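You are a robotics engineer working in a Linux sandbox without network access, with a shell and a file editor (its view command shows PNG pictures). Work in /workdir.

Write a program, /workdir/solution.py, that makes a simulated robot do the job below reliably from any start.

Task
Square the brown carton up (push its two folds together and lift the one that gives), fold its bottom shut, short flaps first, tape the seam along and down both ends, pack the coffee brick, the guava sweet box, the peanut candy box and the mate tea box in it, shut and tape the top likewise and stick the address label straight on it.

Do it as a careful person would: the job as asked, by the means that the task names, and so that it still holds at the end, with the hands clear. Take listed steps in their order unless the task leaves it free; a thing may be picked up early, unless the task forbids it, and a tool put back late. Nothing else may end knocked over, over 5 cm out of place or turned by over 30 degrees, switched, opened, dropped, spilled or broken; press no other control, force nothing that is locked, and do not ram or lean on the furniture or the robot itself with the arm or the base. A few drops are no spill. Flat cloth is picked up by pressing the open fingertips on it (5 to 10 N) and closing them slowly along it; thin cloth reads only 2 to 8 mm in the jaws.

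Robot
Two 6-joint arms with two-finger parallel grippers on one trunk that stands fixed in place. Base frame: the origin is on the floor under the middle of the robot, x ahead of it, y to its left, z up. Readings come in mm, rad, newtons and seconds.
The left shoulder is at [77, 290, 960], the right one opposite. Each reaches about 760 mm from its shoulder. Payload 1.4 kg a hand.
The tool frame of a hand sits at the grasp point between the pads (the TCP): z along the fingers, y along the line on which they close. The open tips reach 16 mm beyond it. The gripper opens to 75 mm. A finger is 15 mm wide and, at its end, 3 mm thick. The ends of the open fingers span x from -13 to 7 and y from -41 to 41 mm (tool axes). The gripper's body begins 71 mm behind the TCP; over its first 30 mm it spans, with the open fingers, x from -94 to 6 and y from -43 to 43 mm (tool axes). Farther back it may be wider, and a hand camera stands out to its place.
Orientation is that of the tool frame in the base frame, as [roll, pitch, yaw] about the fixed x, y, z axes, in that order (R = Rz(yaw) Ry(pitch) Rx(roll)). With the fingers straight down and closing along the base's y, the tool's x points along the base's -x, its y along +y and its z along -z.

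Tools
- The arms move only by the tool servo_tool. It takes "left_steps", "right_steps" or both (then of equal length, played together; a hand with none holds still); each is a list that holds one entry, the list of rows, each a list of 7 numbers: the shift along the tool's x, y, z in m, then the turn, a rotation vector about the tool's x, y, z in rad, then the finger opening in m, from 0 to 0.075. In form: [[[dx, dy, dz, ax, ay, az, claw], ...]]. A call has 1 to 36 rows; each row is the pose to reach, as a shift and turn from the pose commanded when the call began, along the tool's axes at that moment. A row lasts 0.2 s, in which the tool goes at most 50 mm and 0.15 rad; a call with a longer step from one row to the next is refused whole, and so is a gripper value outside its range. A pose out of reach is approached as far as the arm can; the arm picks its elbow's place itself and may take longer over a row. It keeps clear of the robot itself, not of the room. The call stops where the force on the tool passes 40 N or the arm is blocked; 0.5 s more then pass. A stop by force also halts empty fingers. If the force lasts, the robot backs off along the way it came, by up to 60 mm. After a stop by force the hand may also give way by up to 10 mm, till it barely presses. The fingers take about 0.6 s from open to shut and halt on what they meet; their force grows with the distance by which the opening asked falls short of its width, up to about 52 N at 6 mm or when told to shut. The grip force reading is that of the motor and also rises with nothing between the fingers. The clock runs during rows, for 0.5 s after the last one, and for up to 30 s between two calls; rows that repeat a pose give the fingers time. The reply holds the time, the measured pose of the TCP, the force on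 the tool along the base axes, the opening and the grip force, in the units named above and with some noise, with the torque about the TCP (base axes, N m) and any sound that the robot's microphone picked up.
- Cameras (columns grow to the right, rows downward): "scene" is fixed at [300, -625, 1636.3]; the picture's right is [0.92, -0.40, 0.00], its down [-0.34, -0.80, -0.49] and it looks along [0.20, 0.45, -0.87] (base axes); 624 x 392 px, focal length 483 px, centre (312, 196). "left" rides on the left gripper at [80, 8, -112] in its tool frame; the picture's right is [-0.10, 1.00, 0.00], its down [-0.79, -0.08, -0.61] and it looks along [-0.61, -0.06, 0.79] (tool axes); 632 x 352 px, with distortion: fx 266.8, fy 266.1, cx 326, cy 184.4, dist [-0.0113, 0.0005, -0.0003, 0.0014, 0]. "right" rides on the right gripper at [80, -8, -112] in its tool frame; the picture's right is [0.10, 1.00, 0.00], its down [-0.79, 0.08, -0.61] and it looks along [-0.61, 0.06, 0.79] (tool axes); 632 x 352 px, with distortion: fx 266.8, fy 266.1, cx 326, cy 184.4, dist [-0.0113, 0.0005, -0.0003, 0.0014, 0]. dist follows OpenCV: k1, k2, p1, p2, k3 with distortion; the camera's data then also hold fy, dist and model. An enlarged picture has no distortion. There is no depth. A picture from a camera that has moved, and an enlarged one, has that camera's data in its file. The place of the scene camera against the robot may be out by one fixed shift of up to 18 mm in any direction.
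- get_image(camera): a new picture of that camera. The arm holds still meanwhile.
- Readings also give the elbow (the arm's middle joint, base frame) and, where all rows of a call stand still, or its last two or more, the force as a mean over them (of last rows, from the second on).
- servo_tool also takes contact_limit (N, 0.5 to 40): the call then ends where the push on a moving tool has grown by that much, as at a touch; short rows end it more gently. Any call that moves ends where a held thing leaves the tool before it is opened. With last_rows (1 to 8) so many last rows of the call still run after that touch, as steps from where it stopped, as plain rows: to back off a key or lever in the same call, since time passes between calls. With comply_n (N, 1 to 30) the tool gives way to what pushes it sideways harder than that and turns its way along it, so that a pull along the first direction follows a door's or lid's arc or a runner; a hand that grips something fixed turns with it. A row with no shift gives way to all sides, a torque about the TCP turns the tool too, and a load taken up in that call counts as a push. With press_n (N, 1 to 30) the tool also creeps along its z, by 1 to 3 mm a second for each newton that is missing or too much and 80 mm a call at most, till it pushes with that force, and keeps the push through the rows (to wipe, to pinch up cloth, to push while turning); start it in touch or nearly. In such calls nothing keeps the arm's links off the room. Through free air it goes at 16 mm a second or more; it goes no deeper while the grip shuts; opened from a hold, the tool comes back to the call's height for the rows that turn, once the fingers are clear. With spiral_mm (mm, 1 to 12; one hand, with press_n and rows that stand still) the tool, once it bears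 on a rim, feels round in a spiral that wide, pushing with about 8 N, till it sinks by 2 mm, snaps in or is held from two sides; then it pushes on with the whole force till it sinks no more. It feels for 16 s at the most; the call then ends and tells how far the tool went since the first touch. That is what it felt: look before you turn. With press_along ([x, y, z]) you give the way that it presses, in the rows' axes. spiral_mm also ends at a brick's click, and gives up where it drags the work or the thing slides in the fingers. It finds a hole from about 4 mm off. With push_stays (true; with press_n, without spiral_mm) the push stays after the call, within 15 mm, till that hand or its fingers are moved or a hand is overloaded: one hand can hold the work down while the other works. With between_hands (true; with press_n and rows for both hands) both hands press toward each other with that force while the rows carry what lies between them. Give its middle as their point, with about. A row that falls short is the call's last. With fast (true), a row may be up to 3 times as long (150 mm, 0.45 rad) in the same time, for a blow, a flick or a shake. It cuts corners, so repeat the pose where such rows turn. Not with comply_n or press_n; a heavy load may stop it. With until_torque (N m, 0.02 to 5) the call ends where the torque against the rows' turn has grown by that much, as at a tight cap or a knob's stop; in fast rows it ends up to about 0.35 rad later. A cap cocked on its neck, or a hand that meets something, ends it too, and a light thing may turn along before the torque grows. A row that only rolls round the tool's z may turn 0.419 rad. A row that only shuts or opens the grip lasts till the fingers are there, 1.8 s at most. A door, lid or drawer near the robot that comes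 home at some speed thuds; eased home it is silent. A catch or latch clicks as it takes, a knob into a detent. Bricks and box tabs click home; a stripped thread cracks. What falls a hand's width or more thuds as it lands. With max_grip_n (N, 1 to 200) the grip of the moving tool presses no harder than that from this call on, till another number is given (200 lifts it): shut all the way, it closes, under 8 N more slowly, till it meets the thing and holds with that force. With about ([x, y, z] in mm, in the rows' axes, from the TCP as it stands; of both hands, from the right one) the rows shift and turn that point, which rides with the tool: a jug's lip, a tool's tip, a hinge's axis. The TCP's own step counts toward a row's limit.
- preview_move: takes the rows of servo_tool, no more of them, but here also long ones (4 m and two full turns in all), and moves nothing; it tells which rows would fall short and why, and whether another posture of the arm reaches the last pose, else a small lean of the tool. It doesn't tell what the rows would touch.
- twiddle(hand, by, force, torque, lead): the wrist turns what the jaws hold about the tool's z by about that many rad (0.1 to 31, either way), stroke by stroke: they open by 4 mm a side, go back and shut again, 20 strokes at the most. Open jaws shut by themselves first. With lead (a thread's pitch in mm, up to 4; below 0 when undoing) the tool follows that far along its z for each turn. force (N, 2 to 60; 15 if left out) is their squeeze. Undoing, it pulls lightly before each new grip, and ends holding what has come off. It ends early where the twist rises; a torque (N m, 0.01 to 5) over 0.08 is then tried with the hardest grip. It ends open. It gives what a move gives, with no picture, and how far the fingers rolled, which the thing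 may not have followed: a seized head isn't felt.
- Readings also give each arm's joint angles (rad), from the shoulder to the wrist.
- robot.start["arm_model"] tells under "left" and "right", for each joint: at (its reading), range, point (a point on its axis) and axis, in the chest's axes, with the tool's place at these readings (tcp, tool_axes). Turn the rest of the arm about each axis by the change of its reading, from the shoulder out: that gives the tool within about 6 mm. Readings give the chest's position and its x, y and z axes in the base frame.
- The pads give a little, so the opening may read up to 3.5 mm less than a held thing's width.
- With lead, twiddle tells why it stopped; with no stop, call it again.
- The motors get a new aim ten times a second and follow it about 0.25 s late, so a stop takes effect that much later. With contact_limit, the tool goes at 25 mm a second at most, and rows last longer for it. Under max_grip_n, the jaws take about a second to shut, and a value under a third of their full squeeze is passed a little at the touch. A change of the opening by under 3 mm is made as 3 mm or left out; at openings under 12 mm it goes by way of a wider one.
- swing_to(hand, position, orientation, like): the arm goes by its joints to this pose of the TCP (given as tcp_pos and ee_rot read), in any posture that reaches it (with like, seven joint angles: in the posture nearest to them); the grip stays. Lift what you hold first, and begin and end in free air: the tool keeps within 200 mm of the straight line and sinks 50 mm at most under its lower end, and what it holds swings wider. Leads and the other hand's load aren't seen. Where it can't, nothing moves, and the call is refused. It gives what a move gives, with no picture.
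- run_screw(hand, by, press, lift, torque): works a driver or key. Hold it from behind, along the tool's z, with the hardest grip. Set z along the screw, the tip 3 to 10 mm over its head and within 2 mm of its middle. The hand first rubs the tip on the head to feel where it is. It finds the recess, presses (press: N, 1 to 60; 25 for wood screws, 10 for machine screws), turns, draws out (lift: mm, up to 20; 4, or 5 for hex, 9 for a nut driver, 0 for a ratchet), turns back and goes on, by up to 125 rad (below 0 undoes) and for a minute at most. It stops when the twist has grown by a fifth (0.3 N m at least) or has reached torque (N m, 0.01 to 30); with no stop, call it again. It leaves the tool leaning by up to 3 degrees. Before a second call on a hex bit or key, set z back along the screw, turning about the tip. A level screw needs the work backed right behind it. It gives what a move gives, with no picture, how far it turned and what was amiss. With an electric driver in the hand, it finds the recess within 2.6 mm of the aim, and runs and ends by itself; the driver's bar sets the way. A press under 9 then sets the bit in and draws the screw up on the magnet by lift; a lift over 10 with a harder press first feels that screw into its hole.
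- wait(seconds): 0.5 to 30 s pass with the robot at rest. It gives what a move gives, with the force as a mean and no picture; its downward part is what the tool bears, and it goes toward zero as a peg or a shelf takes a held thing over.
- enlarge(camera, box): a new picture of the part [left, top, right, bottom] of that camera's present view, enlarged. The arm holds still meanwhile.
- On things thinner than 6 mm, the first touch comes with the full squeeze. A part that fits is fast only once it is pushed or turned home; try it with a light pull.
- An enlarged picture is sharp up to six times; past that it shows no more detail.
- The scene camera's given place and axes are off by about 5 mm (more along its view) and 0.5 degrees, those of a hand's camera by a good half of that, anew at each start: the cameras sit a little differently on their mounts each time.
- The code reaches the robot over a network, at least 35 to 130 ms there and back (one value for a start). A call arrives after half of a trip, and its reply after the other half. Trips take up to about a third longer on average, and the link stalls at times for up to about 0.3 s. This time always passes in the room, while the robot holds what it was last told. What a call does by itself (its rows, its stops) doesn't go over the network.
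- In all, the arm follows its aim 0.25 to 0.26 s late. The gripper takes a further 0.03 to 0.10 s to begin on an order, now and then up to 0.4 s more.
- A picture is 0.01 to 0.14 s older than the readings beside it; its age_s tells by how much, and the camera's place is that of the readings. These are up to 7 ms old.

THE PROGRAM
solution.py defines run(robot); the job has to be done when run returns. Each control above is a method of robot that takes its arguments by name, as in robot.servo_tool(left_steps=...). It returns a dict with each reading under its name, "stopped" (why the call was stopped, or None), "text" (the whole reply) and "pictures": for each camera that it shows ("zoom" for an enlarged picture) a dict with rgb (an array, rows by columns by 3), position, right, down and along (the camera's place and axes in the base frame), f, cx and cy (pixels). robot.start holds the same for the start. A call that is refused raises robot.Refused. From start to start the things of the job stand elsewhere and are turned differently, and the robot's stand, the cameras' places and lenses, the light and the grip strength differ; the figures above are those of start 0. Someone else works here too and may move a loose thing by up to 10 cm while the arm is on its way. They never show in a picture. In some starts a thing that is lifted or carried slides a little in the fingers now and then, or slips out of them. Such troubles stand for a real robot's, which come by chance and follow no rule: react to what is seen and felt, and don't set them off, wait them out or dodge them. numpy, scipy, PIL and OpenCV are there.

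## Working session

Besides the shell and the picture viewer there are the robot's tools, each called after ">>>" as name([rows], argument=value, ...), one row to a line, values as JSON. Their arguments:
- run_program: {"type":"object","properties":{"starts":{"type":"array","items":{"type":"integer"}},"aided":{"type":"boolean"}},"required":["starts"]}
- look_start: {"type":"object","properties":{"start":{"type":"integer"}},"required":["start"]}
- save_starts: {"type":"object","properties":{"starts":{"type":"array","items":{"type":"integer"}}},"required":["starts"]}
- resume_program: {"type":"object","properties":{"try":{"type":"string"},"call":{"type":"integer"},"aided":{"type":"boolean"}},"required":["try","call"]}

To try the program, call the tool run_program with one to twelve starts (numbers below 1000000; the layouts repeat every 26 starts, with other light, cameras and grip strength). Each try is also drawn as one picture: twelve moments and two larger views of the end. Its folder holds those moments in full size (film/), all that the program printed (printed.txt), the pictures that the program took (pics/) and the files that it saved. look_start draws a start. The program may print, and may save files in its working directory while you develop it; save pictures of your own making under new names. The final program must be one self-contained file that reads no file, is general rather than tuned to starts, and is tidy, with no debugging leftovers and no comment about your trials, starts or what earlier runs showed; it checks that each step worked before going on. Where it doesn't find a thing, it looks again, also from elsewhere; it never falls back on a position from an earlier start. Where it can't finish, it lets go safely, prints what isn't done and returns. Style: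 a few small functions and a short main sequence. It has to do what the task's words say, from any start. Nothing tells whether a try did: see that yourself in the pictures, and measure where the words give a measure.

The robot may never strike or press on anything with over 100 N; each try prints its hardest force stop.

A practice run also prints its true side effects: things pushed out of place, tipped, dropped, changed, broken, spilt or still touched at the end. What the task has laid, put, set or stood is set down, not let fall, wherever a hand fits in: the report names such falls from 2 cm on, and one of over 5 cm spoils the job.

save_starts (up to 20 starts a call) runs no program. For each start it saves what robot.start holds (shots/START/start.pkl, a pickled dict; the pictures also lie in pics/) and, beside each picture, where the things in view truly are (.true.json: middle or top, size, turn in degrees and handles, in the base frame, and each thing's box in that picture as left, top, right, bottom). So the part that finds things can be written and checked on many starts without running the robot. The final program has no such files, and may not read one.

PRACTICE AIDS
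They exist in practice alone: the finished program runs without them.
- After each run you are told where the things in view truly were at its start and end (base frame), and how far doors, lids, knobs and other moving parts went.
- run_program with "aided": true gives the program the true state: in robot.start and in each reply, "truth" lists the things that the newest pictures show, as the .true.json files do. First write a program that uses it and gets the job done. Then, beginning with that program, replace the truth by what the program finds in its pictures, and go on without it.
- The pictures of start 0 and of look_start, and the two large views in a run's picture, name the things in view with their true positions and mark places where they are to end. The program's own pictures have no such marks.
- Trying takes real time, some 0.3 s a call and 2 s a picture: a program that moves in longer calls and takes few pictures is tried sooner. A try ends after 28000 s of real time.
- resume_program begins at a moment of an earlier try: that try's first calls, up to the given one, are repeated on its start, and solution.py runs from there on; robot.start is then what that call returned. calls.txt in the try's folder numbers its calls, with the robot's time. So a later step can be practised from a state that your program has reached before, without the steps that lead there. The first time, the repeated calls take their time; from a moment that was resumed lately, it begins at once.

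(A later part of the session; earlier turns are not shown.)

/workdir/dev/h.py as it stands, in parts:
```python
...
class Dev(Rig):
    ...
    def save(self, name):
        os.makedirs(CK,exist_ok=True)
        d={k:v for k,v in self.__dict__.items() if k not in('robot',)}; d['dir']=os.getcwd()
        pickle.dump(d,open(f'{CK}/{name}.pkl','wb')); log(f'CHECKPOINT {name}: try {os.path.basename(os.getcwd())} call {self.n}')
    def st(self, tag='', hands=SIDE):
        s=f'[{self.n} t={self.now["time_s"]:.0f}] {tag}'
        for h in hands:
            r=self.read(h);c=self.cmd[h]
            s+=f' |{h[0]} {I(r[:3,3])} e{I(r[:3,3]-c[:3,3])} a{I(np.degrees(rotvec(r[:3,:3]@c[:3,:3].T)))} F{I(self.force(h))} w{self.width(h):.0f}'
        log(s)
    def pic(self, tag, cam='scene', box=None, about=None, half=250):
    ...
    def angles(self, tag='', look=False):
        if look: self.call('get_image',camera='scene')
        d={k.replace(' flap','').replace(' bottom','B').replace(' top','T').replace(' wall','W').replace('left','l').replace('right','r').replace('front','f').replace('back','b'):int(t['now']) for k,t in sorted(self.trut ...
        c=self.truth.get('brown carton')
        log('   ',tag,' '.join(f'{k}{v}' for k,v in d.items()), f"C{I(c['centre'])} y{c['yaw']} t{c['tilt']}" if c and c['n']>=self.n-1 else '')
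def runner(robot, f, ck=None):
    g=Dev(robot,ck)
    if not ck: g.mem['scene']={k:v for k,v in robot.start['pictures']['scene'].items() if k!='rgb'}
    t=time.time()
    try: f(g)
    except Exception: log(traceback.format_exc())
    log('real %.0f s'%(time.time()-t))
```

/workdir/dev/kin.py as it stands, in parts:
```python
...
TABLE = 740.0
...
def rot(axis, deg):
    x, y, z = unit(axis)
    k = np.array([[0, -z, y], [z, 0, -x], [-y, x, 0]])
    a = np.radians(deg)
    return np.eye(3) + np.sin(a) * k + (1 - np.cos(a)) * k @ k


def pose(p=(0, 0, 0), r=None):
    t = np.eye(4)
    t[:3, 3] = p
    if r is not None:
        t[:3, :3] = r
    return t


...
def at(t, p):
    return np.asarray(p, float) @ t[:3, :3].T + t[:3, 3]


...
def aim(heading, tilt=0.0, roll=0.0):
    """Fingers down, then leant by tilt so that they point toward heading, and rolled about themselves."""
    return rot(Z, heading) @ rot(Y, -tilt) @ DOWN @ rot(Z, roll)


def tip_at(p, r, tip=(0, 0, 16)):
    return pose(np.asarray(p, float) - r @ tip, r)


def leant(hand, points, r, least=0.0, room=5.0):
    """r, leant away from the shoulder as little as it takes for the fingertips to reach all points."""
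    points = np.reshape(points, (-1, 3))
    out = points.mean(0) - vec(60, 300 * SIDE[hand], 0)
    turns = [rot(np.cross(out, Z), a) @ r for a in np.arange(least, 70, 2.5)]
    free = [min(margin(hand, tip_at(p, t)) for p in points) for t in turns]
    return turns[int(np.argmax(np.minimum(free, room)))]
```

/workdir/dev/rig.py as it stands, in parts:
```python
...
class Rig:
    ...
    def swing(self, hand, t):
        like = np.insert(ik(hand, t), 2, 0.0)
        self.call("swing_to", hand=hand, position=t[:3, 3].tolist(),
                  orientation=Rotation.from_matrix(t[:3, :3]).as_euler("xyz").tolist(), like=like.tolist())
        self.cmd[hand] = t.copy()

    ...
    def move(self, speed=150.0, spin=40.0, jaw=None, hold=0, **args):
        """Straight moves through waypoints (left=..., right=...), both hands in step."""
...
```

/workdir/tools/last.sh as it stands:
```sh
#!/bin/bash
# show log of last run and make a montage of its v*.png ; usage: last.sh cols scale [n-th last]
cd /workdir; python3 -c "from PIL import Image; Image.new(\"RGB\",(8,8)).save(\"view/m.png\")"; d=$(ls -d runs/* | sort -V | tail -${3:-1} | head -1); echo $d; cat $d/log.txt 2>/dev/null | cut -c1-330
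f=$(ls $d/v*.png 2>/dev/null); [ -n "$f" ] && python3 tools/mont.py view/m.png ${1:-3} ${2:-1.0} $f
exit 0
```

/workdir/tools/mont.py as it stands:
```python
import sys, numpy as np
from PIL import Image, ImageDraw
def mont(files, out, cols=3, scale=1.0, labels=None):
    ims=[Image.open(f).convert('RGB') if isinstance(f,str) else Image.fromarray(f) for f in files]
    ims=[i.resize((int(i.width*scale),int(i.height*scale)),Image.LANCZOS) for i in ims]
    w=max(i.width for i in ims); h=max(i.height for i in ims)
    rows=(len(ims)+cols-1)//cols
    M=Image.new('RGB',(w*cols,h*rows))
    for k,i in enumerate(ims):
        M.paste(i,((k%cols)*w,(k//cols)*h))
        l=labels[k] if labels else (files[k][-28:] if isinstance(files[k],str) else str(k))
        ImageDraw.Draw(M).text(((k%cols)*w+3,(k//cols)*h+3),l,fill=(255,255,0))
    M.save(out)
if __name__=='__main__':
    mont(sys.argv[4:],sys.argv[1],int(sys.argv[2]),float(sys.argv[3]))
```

>>> run_program(starts=[3], aided=true)

```text
start 3: the program ran to its end; ended at 41 s after 36 calls; force stops 0; side effects: wj carton is still touched; picture: runs/010_start3/film.png
truly, at the start (base frame, mm): brown carton middle [510.0, -150.0, 742.0], turned -90.0 degrees; coffee brick middle [400.0, 189.0, 764.0], turned -79.0 degrees; brown carton inside top [465.0, -150.0, 818.0], turned -90.0 degrees; guava sweet box middle [417.0, 90.0, 761.0], turned -84.0 degrees; peanut candy box middle [485.0, 203.0, 763.0], turned -82.0 degrees; mate tea box middle [502.0, 105.0, 764.0], turned -78.0 degrees; address label middle [622.0, 100.0, 815.0], turned -90.0 degrees; pantry tray middle [451.0, 147.0, 746.0], turned -81.0 degrees; brown carton left bottom flap middle [425.0, -125.0, 748.0], turned to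 0.0 degrees (shut 90.0, open 0.0); brown carton front bottom flap middle [421.0, -150.0, 742.0], turned to 0.0 degrees (shut 90.0, open 0.0); brown carton back bottom flap middle [421.0, -300.0, 751.0], turned to 0.0 degrees (shut 90.0, open 0.0); brown carton right bottom flap middle [425.0, -325.0, 744.0], turned to -0.0 degrees (shut 90.0, open 0.0); brown carton left wall middle [510.0, -125.0, 748.0], turned to 2.0 degrees (shut 90.0, open 0.0); brown carton back wall middle [510.0, -300.0, 751.0], turned to 178.0 degrees (shut 90.0, open 0.0); label feeder middle [655.0, 100.0, 777.0], turned -90.0 degrees; brown carton right wall middle [510.0, -325.0, 744.0], turned to 2.0 degrees (shut 90.0, open 0.0)
truly, at the end (base frame, mm): brown carton middle [512.0, -146.0, 742.0], turned -89.0 degrees; coffee brick middle [400.0, 189.0, 764.0], turned -79.0 degrees; brown carton inside top [468.0, -147.0, 818.0], turned -89.0 degrees; guava sweet box middle [417.0, 90.0, 761.0], turned -84.0 degrees; peanut candy box middle [485.0, 203.0, 763.0], turned -82.0 degrees; mate tea box middle [502.0, 105.0, 764.0], turned -78.0 degrees; address label middle [622.0, 100.0, 815.0], turned -90.0 degrees; brown carton left wall middle [512.0, -121.0, 748.0], turned to 2.0 degrees (shut 90.0, open 0.0); brown carton left top flap middle [597.0, -121.0, 748.0], turned to 0.0 degrees (shut 90.0, open 0.0); brown carton left bottom flap middle [427.0, -122.0, 748.0], turned to 0.0 degrees (shut 90.0, open 0.0); brown carton front top flap middle [601.0, -146.0, 742.0], turned to -0.0 degrees (shut 90.0, open 0.0); brown carton back wall middle [514.0, -296.0, 751.0], turned to 178.0 degrees (shut 90.0, open 0.0); brown carton front bottom flap middle [424.0, -147.0, 742.0],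 turned to 0.0 degrees (shut 90.0, open 0.0); brown carton right wall middle [514.0, -322.0, 744.0], turned to 2.0 degrees (shut 90.0, open 0.0); brown carton back bottom flap middle [425.0, -297.0, 751.0], turned to 0.2 degrees (shut 90.0, open 0.0); brown carton back top flap middle [603.0, -296.0, 751.0], turned to 0.2 degrees (shut 90.0, open 0.0)
truly, parts that move: brown carton left bottom flap turns from 90 (shut) to 0 (open) degrees: 0 at the start, 0 to 0 on the way, 0 at the end; brown carton front bottom flap turns from 90 (shut) to 0 (open) degrees: 0 at the start, 0 to 0 on the way, 0 at the end; brown carton back bottom flap turns from 90 (shut) to 0 (open) degrees: 0 at the start, 0 to 0.2 on the way, 0.2 at the end; brown carton right bottom flap turns from 90 (shut) to 0 (open) degrees: -0 at the start, -0.1 to -0 on the way, -0.1 at the end; brown carton left wall turns from 90 (shut) to 0 (open) degrees: 2 at the start, 2 to 2 on the way, 2 at the end; brown carton back wall turns from 90 (shut) to 0 (open) degrees: 178 at the start, 178 to 178 on the way, 178 at the end; brown carton right wall turns from 90 (shut) to 0 (open) degrees: 2 at the start, 2 to 2 on the way, 2 at the end; brown carton left top flap turns from 90 (shut) to 0 (open) degrees: 0 at the start, 0 to 0 on the way, 0 at the end
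```

```bash
/workdir/tools/last.sh 4 0.7
```

```text
runs/010_start3
[4 t=6] 5 |l (506,-24,762) e(-1,1,1) a(0,0,0) F(-1,1,1) w50 |r (508,-425,764) e(-2,1,4) a(0,0,0) F(-1,1,3) w50
[5 t=8] 0 |l (506,-24,758) e(-1,1,3) a(0,0,0) F(0,0,2) w50 |r (508,-423,759) e(-2,2,4) a(1,0,0) F(-1,1,4) w50
[6 t=9] -5 |l (506,-24,757) e(-1,1,7) a(0,0,0) F(-2,3,8) w50 |r (508,-420,756) e(-2,5,6) a(1,0,0) F(-2,2,6) w50
[7 t=10] -10 |l (506,-24,755) e(-1,1,10) a(0,0,0) F(-3,3,14) w50 |r (508,-420,755) e(-2,5,10) a(2,0,0) F(-4,2,13) w50
[8 t=11] -15 |l (506,-23,754) e(-1,2,14) a(0,0,0) F(-6,5,22) w50 |r (508,-419,753) e(-2,6,13) a(2,0,0) F(-4,0,18) w50
[9 t=12] -8 |l (506,-24,756) e(-1,1,9) a(0,0,0) F(-2,1,16) w50 |r (508,-419,755) e(-2,6,8) a(2,0,0) F(-2,0,14) w50
CHECKPOINT sq0: try 010_start3 call 10
[11 t=14] in |l (505,-28,756) e(-2,19,9) a(4,0,0) F(-5,9,17) w50 |r (510,-412,756) e(-1,-14,9) a(-3,0,0) F(-2,-7,15) w50
     bB0 bW178 lB0 lT0 lW2 rB0 rT0 rW2 C(510,-150,742) y-90.0 t0
[13 t=16] 5 |l (508,-28,756) e(0,19,9) a(5,0,0) F(-1,8,14) w50 |r (510,-405,759) e(0,-8,-1) a(-2,0,0) F(0,-4,3) w50
     bW178 fB0 lB0 lT0 lW2 rB0 rT0 rW2 C(511,-143,742) y-90.0 t0
[15 t=17] 10 |l (512,-29,757) e(5,18,10) a(5,-2,0) F(-2,8,14) w50 |r (512,-406,768) e(1,-11,-4) a(-3,0,0) F(0,-3,-1) w50
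     bW178 fT0 lB0 lT0 lW2 rB0 rT0 rW2 C(512,-144,744) y-90.0 t1
[17 t=18] 15 |l (512,-29,757) e(5,18,10) a(4,-2,0) F(-2,8,14) w50 |r (514,-405,779) e(3,-13,-4) a(-3,-1,0) F(0,-6,-2) w50
     bW178 fT0 lB0 lT0 lW2 rB0 rT0 rW2 C(512,-144,747) y-90.0 t3
[19 t=19] 20 |l (513,-31,757) e(6,16,10) a(4,-2,0) F(-2,8,13) w50 |r (512,-392,792) e(2,-4,-3) a(-1,0,1) F(3,0,0) w50
     bB0 bW178 lB0 lT0 lW2 rB0 rT0 rW2 C(512,-146,742) y-89.0 t0
[21 t=21] 30 |l (513,-31,757) e(6,16,10) a(4,-2,0) F(-2,7,13) w50 |r (511,-379,813) e(1,-2,-4) a(-1,0,0) F(1,-1,-1) w50
     bB0 bT0 bW178 lB0 lT0 lW2 rB0 rT0 rW2 C(512,-146,742) y-89.0 t0
[23 t=23] 50 |l (513,-31,757) e(6,16,10) a(4,-2,0) F(-2,6,13) w50 |r (511,-346,850) e(1,-2,-5) a(-1,0,1) F(0,-1,-1) w50
     bB0 bW178 fT0 lB0 lT0 lW2 rB0 rT0 rW2 C(512,-146,742) y-89.0 t0
[25 t=25] 70 |l (513,-31,757) e(6,16,10) a(4,-2,0) F(-3,7,12) w50 |r (511,-301,876) e(1,-2,-3) a(-1,0,1) F(2,-1,0) w50
     bB0 bT0 bW178 fB0 fT0 lB0 lT0 lW2 rW2 C(512,-146,742) y-89.0 t0
[27 t=27] 90 |l (513,-31,757) e(6,16,10) a(4,-2,0) F(-2,6,14) w50 |r (508,-250,884) e(-2,-2,-3) a(0,0,1) F(0,0,0) w50
     bB0 bT0 bW178 fB0 fT0 lB0 lT0 lW2 rW2 C(512,-146,742) y-89.0 t0
[29 t=29] 110 |l (513,-31,757) e(6,16,10) a(4,-2,0) F(-2,6,12) w50 |r (509,-197,880) e(-1,-1,1) a(0,0,1) F(-3,-1,-1) w50
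     bB0 bT0 bW178 fB0 fT0 lB0 lT0 lW2 rW2 C(512,-146,742) y-89.0 t0
  # 31 right hand out of reach, approached as far as the arm can: row 4 (row 4: the arm would meet the other arm; short by 8.0 mm and 0.0 rad)
[31 t=31] 130 |l (513,-31,757) e(6,16,10) a(4,-2,0) F(-2,7,13) w50 |r (510,-178,871) e(0,-27,16) a(0,0,0) F(-2,0,0) w50
     bB0 bT0 bW178 fB0 fT0 lB0 lT0 lW2 rW2 C(512,-146,742) y-89.0 t0
     bB0 bT0 bW178 fB0 fT0 lB0 lT0 lW2 rW2 C(512,-146,742) y-89.0 t0
     bB0 bT0 bW178 fB0 fT0 lB0 lT0 lW2 rW2 C(512,-146,742) y-89.0 t0
real 48 s
```

View /workdir/view/m.png

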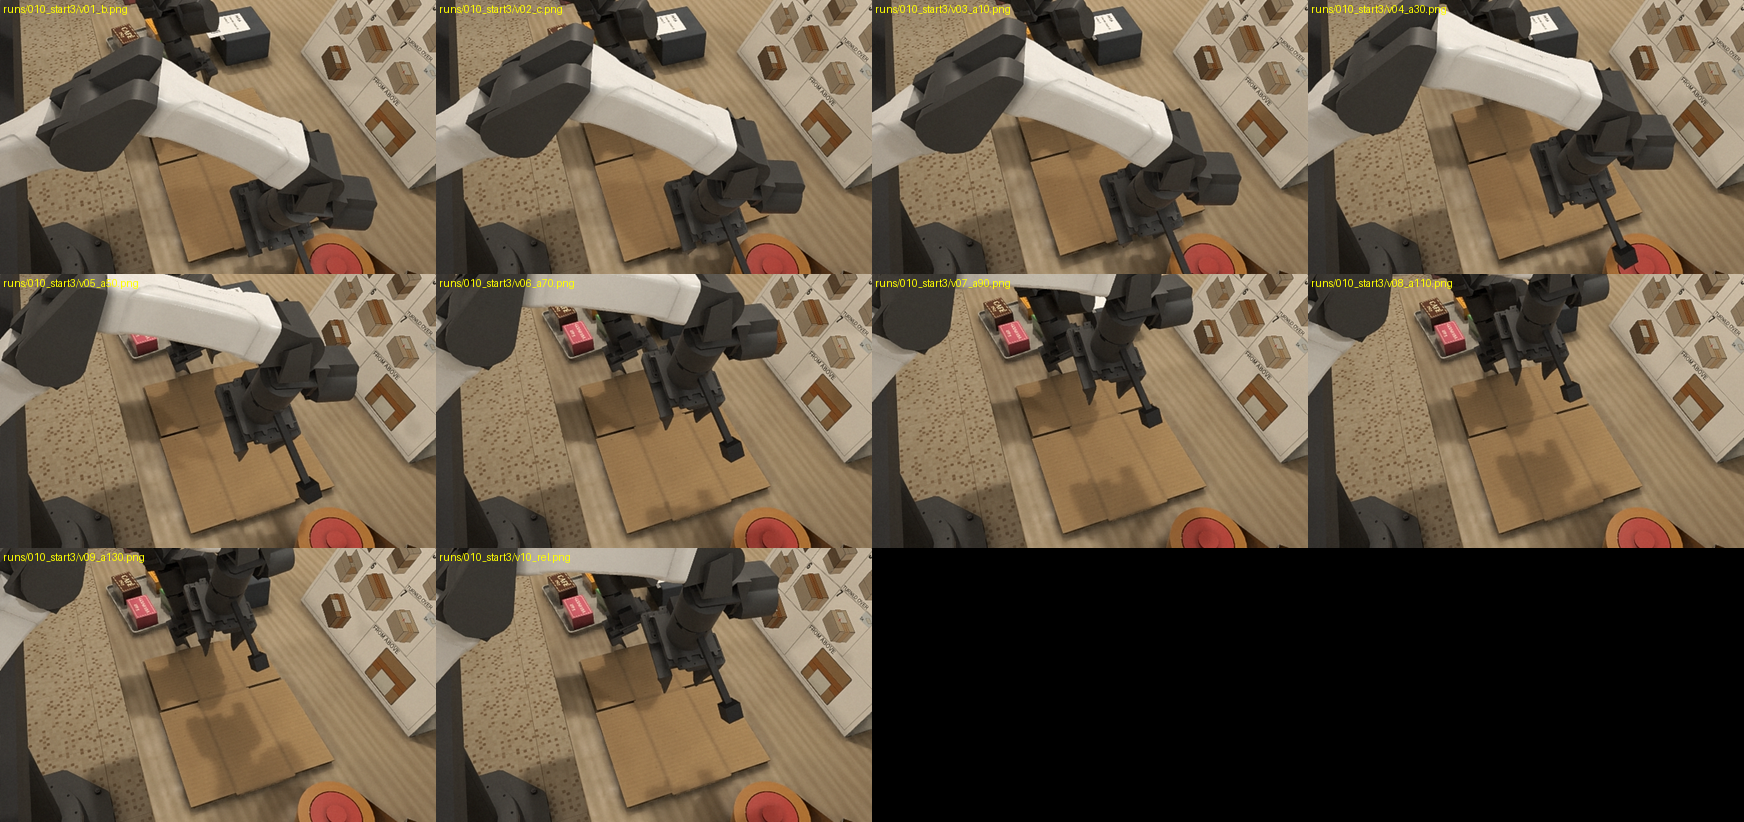

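```bash
cd /workdir; cat > solution.py <<'E'
import sys; sys.path.insert(0,'/workdir/dev')
from h import *
def main(g):
    c=g.truth['brown carton']; yaw=c['yaw']
    C=pose((*c['centre'][:2],TABLE),rot(Z,yaw))
    ex=C[:3,0]; ctr=at(C,(60,0,70))
    g.move(left=pose(Z*10)@g.cmd['left'],right=pose(Z*10)@g.cmd['right'],speed=30)
    g.move(left=pose(ex*22)@g.cmd['left'],right=pose(-ex*22)@g.cmd['right'],speed=30); g.st('in'); g.angles(look=True)
    for i in range(7):
        g.move(left=pose(ex*8-Z*1)@g.cmd['left'],right=pose(-ex*8)@g.cmd['right'],speed=30); g.st(i); g.angles(look=True)
        if i%2==0: g.pic('l','left'); g.pic('r','right')
        if g.truth['left wall']['now']>8: break
    g.save('sq1')
def run(robot): runner(robot,main,'sq0')
E
python3 tools/dry.py 3 sq0
```

```text
!! reach left [-2. -8.]
!! reach left [-90. -90.]
!! reach left [-90. -90.]
!! reach left [-90. -90.]
dry ok, sim time 9
```

>>> resume_program(try="010_start3", call=10, aided=true)

```text
start 3: the program ran to its end; ended at 24 s after 25 calls; force stops 0; side effects: wj carton back is still touched; wj carton left is still touched; picture: runs/011_start3/film.png
truly, at the start (base frame, mm): brown carton middle [510.0, -150.0, 742.0], turned -90.0 degrees; coffee brick middle [400.0, 189.0, 764.0], turned -79.0 degrees; brown carton inside top [465.0, -150.0, 818.0], turned -90.0 degrees; guava sweet box middle [417.0, 90.0, 761.0], turned -84.0 degrees; peanut candy box middle [485.0, 203.0, 763.0], turned -82.0 degrees; mate tea box middle [502.0, 105.0, 764.0], turned -78.0 degrees; address label middle [622.0, 100.0, 815.0], turned -90.0 degrees; pantry tray middle [451.0, 147.0, 746.0], turned -81.0 degrees; brown carton left bottom flap middle [425.0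, -125.0, 748.0], turned to 0.0 degrees (shut 90.0, open 0.0); brown carton front bottom flap middle [421.0, -150.0, 742.0], turned to 0.0 degrees (shut 90.0, open 0.0); brown carton back bottom flap middle [421.0, -300.0, 751.0], turned to 0.0 degrees (shut 90.0, open 0.0); brown carton right bottom flap middle [425.0, -325.0, 744.0], turned to -0.0 degrees (shut 90.0, open 0.0); brown carton left wall middle [510.0, -125.0, 748.0], turned to 2.0 degrees (shut 90.0, open 0.0); brown carton back wall middle [510.0, -300.0, 751.0], turned to 178.0 degrees (shut 90.0, open 0.0); label feeder middle [655.0, 100.0, 777.0], turned -90.0 degrees; brown carton right wall middle [510.0, -325.0, 744.0], turned to 2.0 degrees (shut 90.0, open 0.0)
truly, at the end (base frame, mm): brown carton middle [510.0, -151.0, 742.0], turned -90.0 degrees; coffee brick middle [400.0, 189.0, 764.0], turned -79.0 degrees; peanut candy box middle [485.0, 203.0, 763.0], turned -82.0 degrees; mate tea box middle [502.0, 105.0, 764.0], turned -78.0 degrees; address label middle [622.0, 100.0, 815.0], turned -90.0 degrees; brown carton left wall middle [510.0, -126.0, 748.0], turned to 2.0 degrees (shut 90.0, open 0.0); brown carton right wall middle [511.0, -326.0, 744.0], turned to 2.0 degrees (shut 90.0, open 0.0); red tape gun middle [540.0, -503.0, 769.0], turned -1.0 degrees; brown carton back wall middle [511.0, -301.0, 751.0], turned to 178.0 degrees (shut 90.0, open 0.0); brown carton left top flap middle [595.0, -126.0, 748.0], turned to 0.0 degrees (shut 90.0, open 0.0); brown carton left bottom flap middle [425.0, -127.0, 748.0], turned to 0.0 degrees (shut 90.0, open 0.0); brown carton right bottom flap middle [426.0, -327.0, 744.0], turned to -0.0 degrees (shut 90.0, open 0.0); brown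 carton right top flap middle [596.0, -326.0, 744.0], turned to -0.0 degrees (shut 90.0, open 0.0); brown carton back bottom flap middle [422.0, -302.0, 751.0], turned to 0.0 degrees (shut 90.0, open 0.0); brown carton front top flap middle [599.0, -151.0, 742.0], turned to 0.0 degrees (shut 90.0, open 0.0); brown carton back top flap middle [600.0, -301.0, 751.0], turned to 0.0 degrees (shut 90.0, open 0.0)
truly, parts that move: brown carton left bottom flap turns from 90 (shut) to 0 (open) degrees: 0 at the start, 0 to 0 on the way, 0 at the end; brown carton front bottom flap turns from 90 (shut) to 0 (open) degrees: 0 at the start, 0 to 0 on the way, 0 at the end; brown carton back bottom flap turns from 90 (shut) to 0 (open) degrees: 0 at the start, 0 to 0 on the way, 0 at the end; brown carton right bottom flap turns from 90 (shut) to 0 (open) degrees: -0 at the start, -0 to -0 on the way, -0 at the end; brown carton left wall turns from 90 (shut) to 0 (open) degrees: 2 at the start, 2 to 2 on the way, 2 at the end; brown carton back wall turns from 90 (shut) to 0 (open) degrees: 178 at the start, 178 to 178 on the way, 178 at the end; brown carton right wall turns from 90 (shut) to 0 (open) degrees: 2 at the start, 2 to 2 on the way, 2 at the end; brown carton left top flap turns from 90 (shut) to 0 (open) degrees: 0 at the start, 0 to 0 on the way, 0 at the end
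```

```bash
/workdir/tools/last.sh 4 0.7
```

```text
runs/011_start3
[12 t=15] in |l (509,-36,760) e(1,11,3) a(2,0,0) F(-3,7,2) w50 |r (509,-414,758) e(-1,-10,1) a(-2,0,0) F(1,-6,5) w50
     bB0 bT0 bW178 fB0 lB0 lT0 lW2 rB0 rT0 rW2 C(510,-152,743) y-90.0 t1
[14 t=16] 0 |l (507,-38,759) e(-1,17,3) a(4,0,0) F(-4,8,6) w50 |r (510,-412,759) e(-1,-17,2) a(-3,0,0) F(1,-8,7) w50
     bB0 bT0 bW178 fB0 lB0 lT0 lW2 rB0 C(510,-151,742) y-90.0 t0
[18 t=18] 1 |l (504,-39,759) e(-3,24,4) a(5,1,0) F(-4,10,8) w50 |r (510,-411,760) e(0,-23,3) a(-5,0,0) F(0,-11,9) w50
     bB0 bT0 bW178 fB0 lB0 lT0 lW2 rB0 rW2 C(510,-151,742) y-90.0 t0
[20 t=19] 2 |l (503,-41,759) e(-5,30,5) a(7,1,0) F(-4,12,10) w50 |r (510,-409,761) e(0,-29,4) a(-7,0,0) F(0,-12,8) w50
     bB0 bW178 fB0 fT0 lB0 lT0 lW2 rB0 rW2 C(510,-151,742) y-90.0 t0
!! reach left [-2. -8.]
[24 t=20] 3 |l (499,-42,759) e(-9,37,6) a(9,2,0) F(-3,12,13) w50 |r (511,-408,762) e(1,-36,4) a(-9,0,0) F(-1,-13,9) w50
     bB0 bT0 bW178 fB0 fT0 lB0 lT0 lW2 rB0 rW2 C(510,-151,742) y-90.0 t0
!! reach left [-90. -90.]
  # 26 left hand out of reach, approached as far as the arm can: row 2 (row 2: the arm is stretched; short by 5.0 mm and 0.0 rad)
[26 t=21] 4 |l (497,-42,759) e(-10,45,7) a(9,2,0) F(-3,12,16) w50 |r (511,-406,762) e(1,-43,5) a(-10,0,0) F(-1,-16,10) w50
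     bB0 bT0 bW178 fB0 fT0 lB0 lT0 lW2 rB0 rW2 C(510,-151,742) y-90.0 t0
!! reach left [-90. -90.]
  # 30 left hand out of reach, approached as far as the arm can: row 2 (row 2: the arm is stretched; short by 6.0 mm and 0.0 rad)
[30 t=23] 5 |l (498,-41,759) e(-10,54,8) a(10,2,1) F(-1,12,14) w50 |r (512,-405,763) e(2,-49,6) a(-12,0,0) F(-2,-18,10) w50
     bB0 bT0 bW178 fB0 fT0 lB0 lT0 lW2 rB0 rT0 rW2 C(510,-151,742) y-90.0 t0
!! reach left [-90. -90.]
  # 32 left hand out of reach, approached as far as the arm can: row 2 (row 2: the arm is stretched; short by 6.0 mm and 0.0 rad)
[32 t=24] 6 |l (498,-40,759) e(-10,63,9) a(11,1,1) F(-1,13,15) w50 |r (512,-403,764) e(2,-56,7) a(-14,-1,0) F(-1,-19,9) w50
     bB0 bT0 bW178 fT0 lB0 lT0 lW2 rB0 rT0 rW2 C(510,-151,742) y-90.0 t0
CHECKPOINT sq1: try 011_start3 call 35
real 20 s
```

View /workdir/view/m.png

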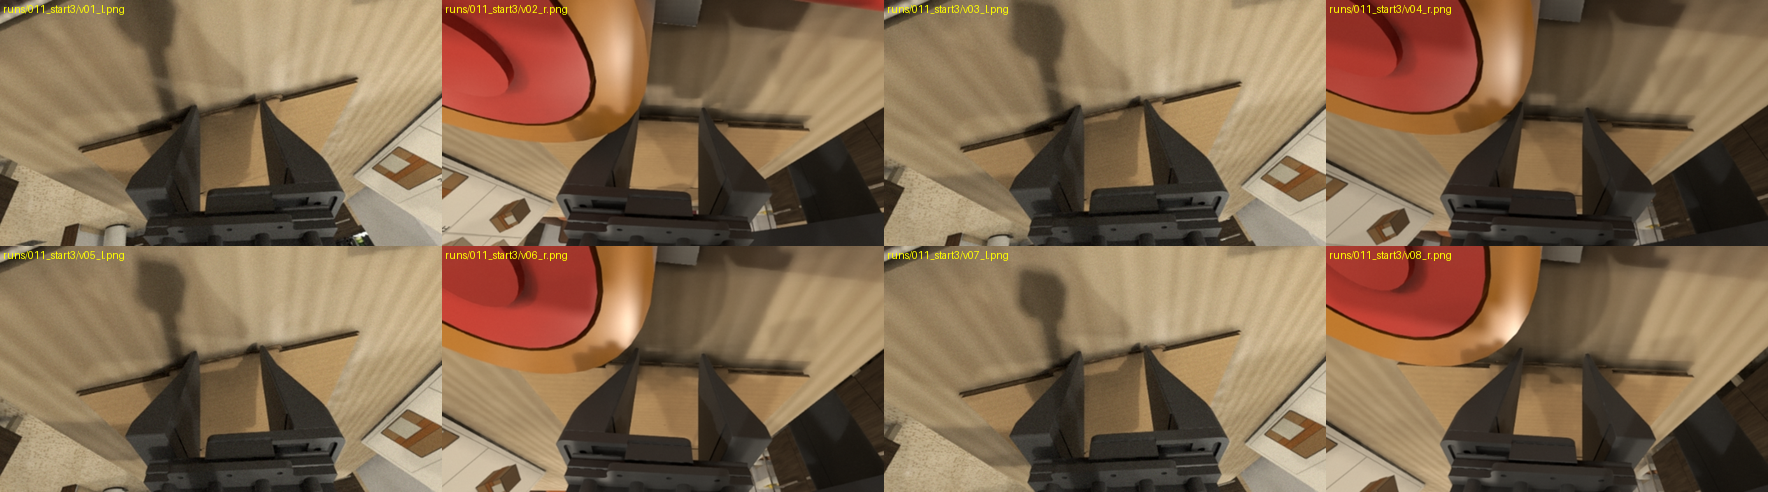

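```bash
cd /workdir; cat > solution.py <<'E'
import sys; sys.path.insert(0,'/workdir/dev')
from h import *
def main(g):
    ex=-Y; ctr=vec(510,-200,800)
    for i in range(9):
        g.move(right=pose(Z*7)@g.cmd['right'],speed=30); g.st(i); g.angles(look=True)
        if i%2==0: g.pic('r','right')
    g.pic('s',about=ctr)
    g.save('sq2')
def run(robot): runner(robot,main,'sq1')
E
```

```text
(no output)
```

>>> resume_program(try="011_start3", call=25, aided=true)

```text
start 3: the program ran to its end; ended at 31 s after 24 calls; force stops 0; side effects: wj carton right is still touched; wj carton back is still touched; wj carton left is still touched; picture: runs/012_start3/film.png
truly, at the start (base frame, mm): brown carton middle [510.0, -150.0, 742.0], turned -90.0 degrees; coffee brick middle [400.0, 189.0, 764.0], turned -79.0 degrees; brown carton inside top [465.0, -150.0, 818.0], turned -90.0 degrees; guava sweet box middle [417.0, 90.0, 761.0], turned -84.0 degrees; peanut candy box middle [485.0, 203.0, 763.0], turned -82.0 degrees; mate tea box middle [502.0, 105.0, 764.0], turned -78.0 degrees; address label middle [622.0, 100.0, 815.0], turned -90.0 degrees; pantry tray middle [451.0, 147.0, 746.0], turned -81.0 degrees; brown carton left bottom flap middle [425.0, -125.0, 748.0], turned to 0.0 degrees (shut 90.0, open 0.0); brown carton front bottom flap middle [421.0, -150.0, 742.0], turned to 0.0 degrees (shut 90.0, open 0.0); brown carton back bottom flap middle [421.0, -300.0, 751.0], turned to 0.0 degrees (shut 90.0, open 0.0); brown carton right bottom flap middle [425.0, -325.0, 744.0], turned to -0.0 degrees (shut 90.0, open 0.0); brown carton left wall middle [510.0, -125.0, 748.0], turned to 2.0 degrees (shut 90.0, open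 0.0); brown carton back wall middle [510.0, -300.0, 751.0], turned to 178.0 degrees (shut 90.0, open 0.0); label feeder middle [655.0, 100.0, 777.0], turned -90.0 degrees; brown carton right wall middle [510.0, -325.0, 744.0], turned to 2.0 degrees (shut 90.0, open 0.0)
truly, at the end (base frame, mm): brown carton middle [512.0, -150.0, 757.0], turned -89.0 degrees; brown carton inside top [467.0, -139.0, 833.0], turned -89.0 degrees; guava sweet box middle [417.0, 90.0, 761.0], turned -84.0 degrees; address label middle [622.0, 100.0, 815.0], turned -90.0 degrees; brown carton left wall middle [512.0, -124.0, 759.0], turned to 2.0 degrees (shut 90.0, open 0.0); brown carton right wall middle [515.0, -322.0, 786.0], turned to 2.0 degrees (shut 90.0, open 0.0); brown carton back wall middle [515.0, -296.0, 789.0], turned to 178.0 degrees (shut 90.0, open 0.0); red tape gun middle [540.0, -503.0, 769.0], turned -1.0 degrees; brown carton left top flap middle [597.0, -122.0, 759.0], turned to 0.0 degrees (shut 90.0, open 0.0); brown carton left bottom flap middle [427.0, -125.0, 759.0], turned to 0.0 degrees (shut 90.0, open 0.0); brown carton right bottom flap middle [430.0, -324.0, 786.0], turned to -0.0 degrees (shut 90.0, open 0.0); brown carton right top flap middle [600.0, -321.0, 786.0], turned to -0.0 degrees (shut 90.0, open 0.0); brown carton front top flap middle [601.0, -148.0, 757.0], turned to 0.0 degrees (shut 90.0, open 0.0); brown carton front bottom flap middle [423.0, -151.0, 757.0], turned to 0.0 degrees (shut 90.0, open 0.0); brown carton back bottom flap middle [426.0, -298.0, 789.0], turned to 0.0 degrees (shut 90.0, open 0.0); brown carton back top flap middle [604.0, -295.0, 789.0], turned to 0.0 degrees (shut 90.0, open 0.0)
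truly, parts that move: brown carton left bottom flap turns from 90 (shut) to 0 (open) degrees: 0 at the start, 0 to 0 on the way, 0 at the end; brown carton front bottom flap turns from 90 (shut) to 0 (open) degrees: 0 at the start, 0 to 0 on the way, 0 at the end; brown carton back bottom flap turns from 90 (shut) to 0 (open) degrees: 0 at the start, 0 to 0 on the way, 0 at the end; brown carton right bottom flap turns from 90 (shut) to 0 (open) degrees: -0 at the start, -0 to -0 on the way, -0 at the end; brown carton left wall turns from 90 (shut) to 0 (open) degrees: 2 at the start, 2 to 2 on the way, 2 at the end; brown carton back wall turns from 90 (shut) to 0 (open) degrees: 178 at the start, 178 to 178 on the way, 178 at the end; brown carton right wall turns from 90 (shut) to 0 (open) degrees: 2 at the start, 2 to 2 on the way, 2 at the end; brown carton left top flap turns from 90 (shut) to 0 (open) degrees: 0 at the start, 0 to 0 on the way, 0 at the end
```

```bash
cd /workdir; tools/last.sh 3 0.6; sed -n '1,2p;10,12p;$p' runs/011_start3/calls.txt
```

```text
runs/012_start3
[36 t=21] 0 |l (498,-42,759) e(-9,61,9) a(9,2,0) F(-3,12,14) w50 |r (513,-408,763) e(3,-60,-1) a(-9,-1,0) F(-1,-12,0) w50
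     bB0 bT0 bW178 fB0 fT0 lB0 lT0 lW2 rB0 rW2 C(511,-151,742) y-89.0 t0
[39 t=23] 1 |l (498,-42,759) e(-9,61,9) a(9,2,0) F(-4,12,13) w50 |r (515,-408,768) e(5,-60,-3) a(-9,-1,0) F(0,-12,-1) w50
     bB0 bT0 bW178 fB0 fT0 lB0 lT0 lW2 rB0 rW2 C(511,-151,743) y-89.0 t1
[41 t=24] 2 |l (499,-42,759) e(-9,61,9) a(9,2,0) F(-4,12,14) w50 |r (516,-407,775) e(6,-60,-3) a(-9,-1,0) F(0,-12,-2) w50
     bB0 bT0 bW178 fB0 fT0 lB0 lT0 lW2 rB0 rW2 C(512,-151,745) y-89.0 t2
[44 t=25] 3 |l (499,-42,759) e(-9,62,9) a(9,2,0) F(-3,13,13) w50 |r (516,-407,782) e(6,-60,-3) a(-9,-1,0) F(0,-11,-1) w50
     bB0 bT0 bW178 fB0 fT0 lB0 lT0 lW2 rB0 rT0 rW2 C(512,-151,747) y-89.0 t3
[46 t=26] 4 |l (499,-42,759) e(-9,62,9) a(9,2,1) F(-3,12,14) w50 |r (516,-406,790) e(6,-59,-2) a(-9,-1,1) F(1,-10,-1) w50
     bB0 bT0 bW178 fB0 fT0 lB0 lT0 lW2 rB0 rT0 rW2 C(512,-150,749) y-89.0 t4
[49 t=28] 5 |l (499,-41,759) e(-9,62,9) a(9,2,1) F(-3,12,13) w50 |r (516,-406,797) e(6,-58,-2) a(-9,-1,1) F(0,-10,-1) w50
     bB0 bT0 bW178 fB0 fT0 lB0 lT0 lW2 rB0 rT0 rW2 C(512,-150,751) y-89.0 t5
[51 t=29] 6 |l (499,-41,759) e(-8,62,9) a(9,2,1) F(-3,11,13) w50 |r (516,-405,803) e(6,-57,-3) a(-9,-1,1) F(0,-9,-1) w50
     bB0 bT0 bW178 fB0 fT0 lB0 lT0 lW2 rB0 rT0 rW2 C(512,-150,753) y-89.0 t6
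[54 t=30] 7 |l (499,-41,759) e(-8,62,9) a(9,2,1) F(-3,12,14) w50 |r (516,-404,811) e(6,-56,-2) a(-8,-1,1) F(0,-10,0) w50
     bB0 bT0 bW178 fB0 fT0 lB0 lT0 lW2 rB0 rT0 rW2 C(512,-150,755) y-89.0 t8
[56 t=31] 8 |l (499,-41,759) e(-9,62,9) a(9,2,1) F(-3,12,13) w50 |r (516,-403,818) e(6,-55,-2) a(-8,-1,1) F(1,-8,-1) w50
     bB0 bT0 bW178 fB0 fT0 lB0 lT0 lW2 rB0 rT0 rW2 C(512,-150,757) y-89.0 t9
CHECKPOINT sq2: try 012_start3 call 59
real 18 s
1 1.3 s swing_to
2 3.0 s swing_to
10 12.6 s enlarge
11 13.6 s servo_tool
12 15.0 s servo_tool
35 24.4 s get_image
```

```bash
cd /workdir; cat > solution.py <<'E'
import sys; sys.path.insert(0,'/workdir/dev')
from h import *
def main(g):
    ex=-Y; ctr=vec(510,-200,800)
    for i in range(12):
        d=Z*7 if i<3 else Y*6+Z*1
        T=pose(d)@g.cmd['right']
        if i>=3: T[:3,:3]=rot(X,2)@T[:3,:3]
        g.move(right=T,speed=30); g.st(i); g.angles(look=True)
        if g.truth['left wall']['now']>8: break
    g.pic('r','right');g.pic('l','left');g.pic('s',about=ctr)
    g.save('sq2')
def run(robot): runner(robot,main,'sq1')
E
```

```text
(no output)
```

>>> resume_program(try="011_start3", call=35, aided=true)

```text
start 3: the program ran to its end; ended at 38 s after 27 calls; force stops 0; side effects: wj carton back is still touched; wj carton left is still touched; picture: runs/013_start3/film.png
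truly, at the start (base frame, mm): brown carton middle [510.0, -150.0, 742.0], turned -90.0 degrees; coffee brick middle [400.0, 189.0, 764.0], turned -79.0 degrees; brown carton inside top [465.0, -150.0, 818.0], turned -90.0 degrees; guava sweet box middle [417.0, 90.0, 761.0], turned -84.0 degrees; peanut candy box middle [485.0, 203.0, 763.0], turned -82.0 degrees; mate tea box middle [502.0, 105.0, 764.0], turned -78.0 degrees; address label middle [622.0, 100.0, 815.0], turned -90.0 degrees; pantry tray middle [451.0, 147.0, 746.0], turned -81.0 degrees; brown carton left bottom flap middle [425.0, -125.0, 748.0], turned to 0.0 degrees (shut 90.0, open 0.0); brown carton front bottom flap middle [421.0, -150.0, 742.0], turned to 0.0 degrees (shut 90.0, open 0.0); brown carton back bottom flap middle [421.0, -300.0, 751.0], turned to 0.0 degrees (shut 90.0, open 0.0); brown carton right bottom flap middle [425.0, -325.0, 744.0], turned to -0.0 degrees (shut 90.0, open 0.0); brown carton left wall middle [510.0, -125.0, 748.0], turned to 2.0 degrees (shut 90.0, open 0.0); brown carton back wall middle [510.0, -300.0, 751.0], turned to 178.0 degrees (shut 90.0, open 0.0); label feeder middle [655.0, 100.0, 777.0], turned -90.0 degrees; brown carton right wall middle [510.0, -325.0, 744.0], turned to 2.0 degrees (shut 90.0, open 0.0)
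truly, at the end (base frame, mm): brown carton middle [514.0, -128.0, 745.0], turned -87.0 degrees; guava sweet box middle [417.0, 90.0, 761.0], turned -84.0 degrees; address label middle [622.0, 100.0, 815.0], turned -90.0 degrees; brown carton left wall middle [512.0, -103.0, 751.0], turned to 2.1 degrees (shut 90.0, open 0.0); brown carton right wall middle [522.0, -303.0, 755.0], turned to 2.0 degrees (shut 90.0, open 0.0); brown carton back wall middle [521.0, -277.0, 760.0], turned to 178.0 degrees (shut 90.0, open 0.0); red tape gun middle [540.0, -503.0, 769.0], turned -1.0 degrees; brown carton left top flap middle [597.0, -98.0, 751.0], turned to 0.0 degrees (shut 90.0, open 0.0); brown carton right top flap middle [607.0, -298.0, 755.0], turned to -0.0 degrees (shut 90.0, open 0.0); brown carton left bottom flap middle [427.0, -107.0, 751.0], turned to 0.0 degrees (shut 90.0, open 0.0); brown carton right bottom flap middle [438.0, -307.0, 755.0], turned to -0.0 degrees (shut 90.0, open 0.0); brown carton back top flap middle [610.0, -273.0, 760.0], turned to 0.0 degrees (shut 90.0, open 0.0); brown carton front top flap middle [602.0, -124.0, 745.0], turned to 0.0 degrees (shut 90.0, open 0.0); brown carton front bottom flap middle [425.0, -133.0, 745.0], turned to 0.0 degrees (shut 90.0, open 0.0); brown carton back bottom flap middle [432.0, -282.0, 760.0], turned to 0.0 degrees (shut 90.0, open 0.0); pantry tray middle [451.0, 147.0, 746.0], turned -81.0 degrees
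truly, parts that move: brown carton left bottom flap turns from 90 (shut) to 0 (open) degrees: 0 at the start, 0 to 0 on the way, 0 at the end; brown carton front bottom flap turns from 90 (shut) to 0 (open) degrees: 0 at the start, 0 to 0 on the way, 0 at the end; brown carton back bottom flap turns from 90 (shut) to 0 (open) degrees: 0 at the start, 0 to 0 on the way, 0 at the end; brown carton right bottom flap turns from 90 (shut) to 0 (open) degrees: -0 at the start, -0 to -0 on the way, -0 at the end; brown carton left wall turns from 90 (shut) to 0 (open) degrees: 2 at the start, 2 to 2.1 on the way, 2.1 at the end; brown carton back wall turns from 90 (shut) to 0 (open) degrees: 178 at the start, 178 to 178 on the way, 178 at the end; brown carton right wall turns from 90 (shut) to 0 (open) degrees: 2 at the start, 2 to 2 on the way, 2 at the end; brown carton left top flap turns from 90 (shut) to 0 (open) degrees: 0 at the start, 0 to 0 on the way, 0 at the end
```

```bash
cd /workdir; tools/last.sh 3 0.7
```

```text
runs/013_start3
[36 t=25] 0 |l (498,-39,759) e(-9,64,9) a(11,1,1) F(0,13,15) w50 |r (516,-403,766) e(6,-55,2) a(-14,-1,1) F(-1,-18,0) w50
     bB0 bT0 bW178 fB0 fT0 lB0 lT0 lW2 rB0 rT0 rW2 C(511,-150,742) y-89.0 t0
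[38 t=26] 1 |l (498,-39,759) e(-9,64,9) a(11,1,1) F(-1,13,14) w50 |r (520,-402,771) e(9,-55,0) a(-14,-2,1) F(0,-17,-1) w50
     bB0 bT0 bW178 fB0 fT0 lB0 lT0 lW2 rB0 rT0 rW2 C(512,-150,743) y-88.0 t1
[40 t=28] 2 |l (498,-39,759) e(-9,65,9) a(11,1,1) F(-2,13,15) w50 |r (520,-402,778) e(10,-54,0) a(-14,-2,1) F(0,-17,-1) w50
     bB0 bT0 bW178 fB0 fT0 lB0 lT0 lW2 rB0 rT0 rW2 C(513,-150,745) y-88.0 t2
[42 t=29] 3 |l (498,-38,759) e(-9,65,9) a(11,1,1) F(-2,12,15) w50 |r (521,-401,780) e(11,-60,1) a(-16,-2,1) F(-1,-17,0) w50
     bB0 bT0 bW178 fB0 fT0 lB0 lT0 lW2 rB0 rT0 rW2 C(513,-149,746) y-88.0 t2
[44 t=30] 4 |l (498,-38,759) e(-9,65,9) a(11,1,1) F(0,13,16) w50 |r (522,-400,781) e(12,-65,1) a(-18,-2,1) F(1,-18,0) w50
     bB0 bT0 bW178 fB0 fT0 lB0 lT0 lW2 rB0 rT0 rW2 C(513,-149,746) y-88.0 t3
[46 t=31] 5 |l (498,-37,759) e(-9,66,9) a(12,1,1) F(0,14,14) w50 |r (524,-398,782) e(14,-69,1) a(-19,-3,1) F(0,-19,1) w50
     bB0 bT0 bW178 fB0 fT0 lB0 lT0 lW2 rB0 rT0 rW2 C(514,-147,746) y-88.0 t3
[48 t=32] 6 |l (499,-33,759) e(-8,70,9) a(12,1,1) F(0,14,14) w50 |r (525,-395,782) e(15,-71,0) a(-20,-3,1) F(2,-21,1) w50
     bB0 bT0 bW178 fB0 fT0 lB0 lT0 lW2 rB0 rT0 rW2 C(514,-144,746) y-88.0 t3
[50 t=33] 7 |l (499,-30,760) e(-9,73,9) a(13,0,1) F(1,15,16) w50 |r (527,-391,782) e(17,-74,-1) a(-21,-4,1) F(-1,-20,1) w50
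     bB0 bT0 bW178 fB0 fT0 lB0 lT0 lW2 rB0 rT0 rW2 C(515,-141,747) y-87.0 t3
[52 t=34] 8 |l (499,-28,760) e(-9,76,10) a(14,0,1) F(1,16,15) w50 |r (527,-388,781) e(17,-77,-3) a(-21,-4,2) F(1,-22,1) w50
     bB0 bT0 bW178 fB0 fT0 lB0 lT0 lW2 rB0 rT0 rW2 C(515,-137,746) y-87.0 t3
[54 t=35] 9 |l (498,-25,760) e(-9,78,10) a(15,0,1) F(1,17,14) w50 |r (528,-384,780) e(18,-79,-5) a(-22,-4,1) F(0,-22,2) w50
     bB0 bT0 bW178 fB0 fT0 lB0 lT0 lW2 rB0 rT0 rW2 C(515,-134,746) y-87.0 t3
[56 t=36] 10 |l (498,-22,760) e(-10,81,10) a(16,0,1) F(1,17,13) w50 |r (531,-381,780) e(21,-82,-6) a(-22,-5,1) F(1,-23,2) w50
     bB0 bT0 bW178 fB0 fT0 lB0 lT0 lW2 rB0 rT0 rW2 C(516,-130,746) y-86.0 t3
[58 t=38] 11 |l (497,-19,760) e(-10,84,10) a(16,0,1) F(1,16,14) w50 |r (532,-377,779) e(22,-83,-8) a(-23,-5,2) F(-1,-24,1) w50
     bB0 bT0 bW178 fB0 fT0 lB0 lT0 lW2 rB0 rT0 rW2 C(514,-128,745) y-87.0 t2
CHECKPOINT sq2: try 013_start3 call 62
real 20 s
```

View /workdir/view/m.png

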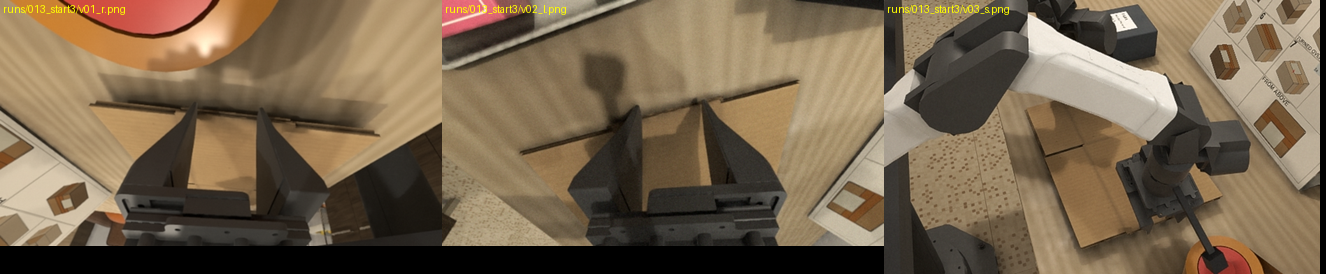

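```bash
cd /workdir; cat > solution.py <<'E'
import sys; sys.path.insert(0,'/workdir/dev')
from h import *
def main(g):
    c=g.truth['brown carton']; yaw=c['yaw']
    C=pose((*c['centre'][:2],TABLE),rot(Z,yaw))   # x: left fold -> right fold
    Rl=leant('left',[at(C,(-125,0,100)),at(C,(-60,0,-10))],aim(yaw,20),least=10); Rr=aim(yaw,0)
    g.swing('left',tip_at(at(C,(-125,0,100)),Rl)); g.swing('right',tip_at(at(C,(275,0,130)),Rr))
    g.move(left=tip_at(at(C,(-118,0,25)),Rl),right=tip_at(at(C,(272,0,25)),Rr),jaw=dict(left=50,right=50))
    g.move(left=tip_at(at(C,(-112,0,0)),Rl),right=tip_at(at(C,(268,0,0)),Rr),speed=30,hold=1); g.st('down')
    ctr=at(C,(60,0,70)); ex=C[:3,0]; g.mem['C']=C
    g.move(left=pose(ex*14-Z*4)@g.cmd['left'],right=pose(-ex*12)@g.cmd['right'],speed=30); g.st('in'); g.pic('l','left'); g.pic('r','right'); g.save('sq0')
    for i in range(8):
        g.move(left=pose(ex*4)@g.cmd['left'],right=pose(-ex*7+Z*3)@g.cmd['right'],speed=30); g.st(i); g.angles(look=True)
        if g.truth['left wall']['now']>6: break
    g.pic('r','right');g.pic('s',about=ctr); g.save('sq1')
def run(robot): runner(robot,main)
E
python3 tools/dry.py 3
```

```text
dry ok, sim time 16
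```

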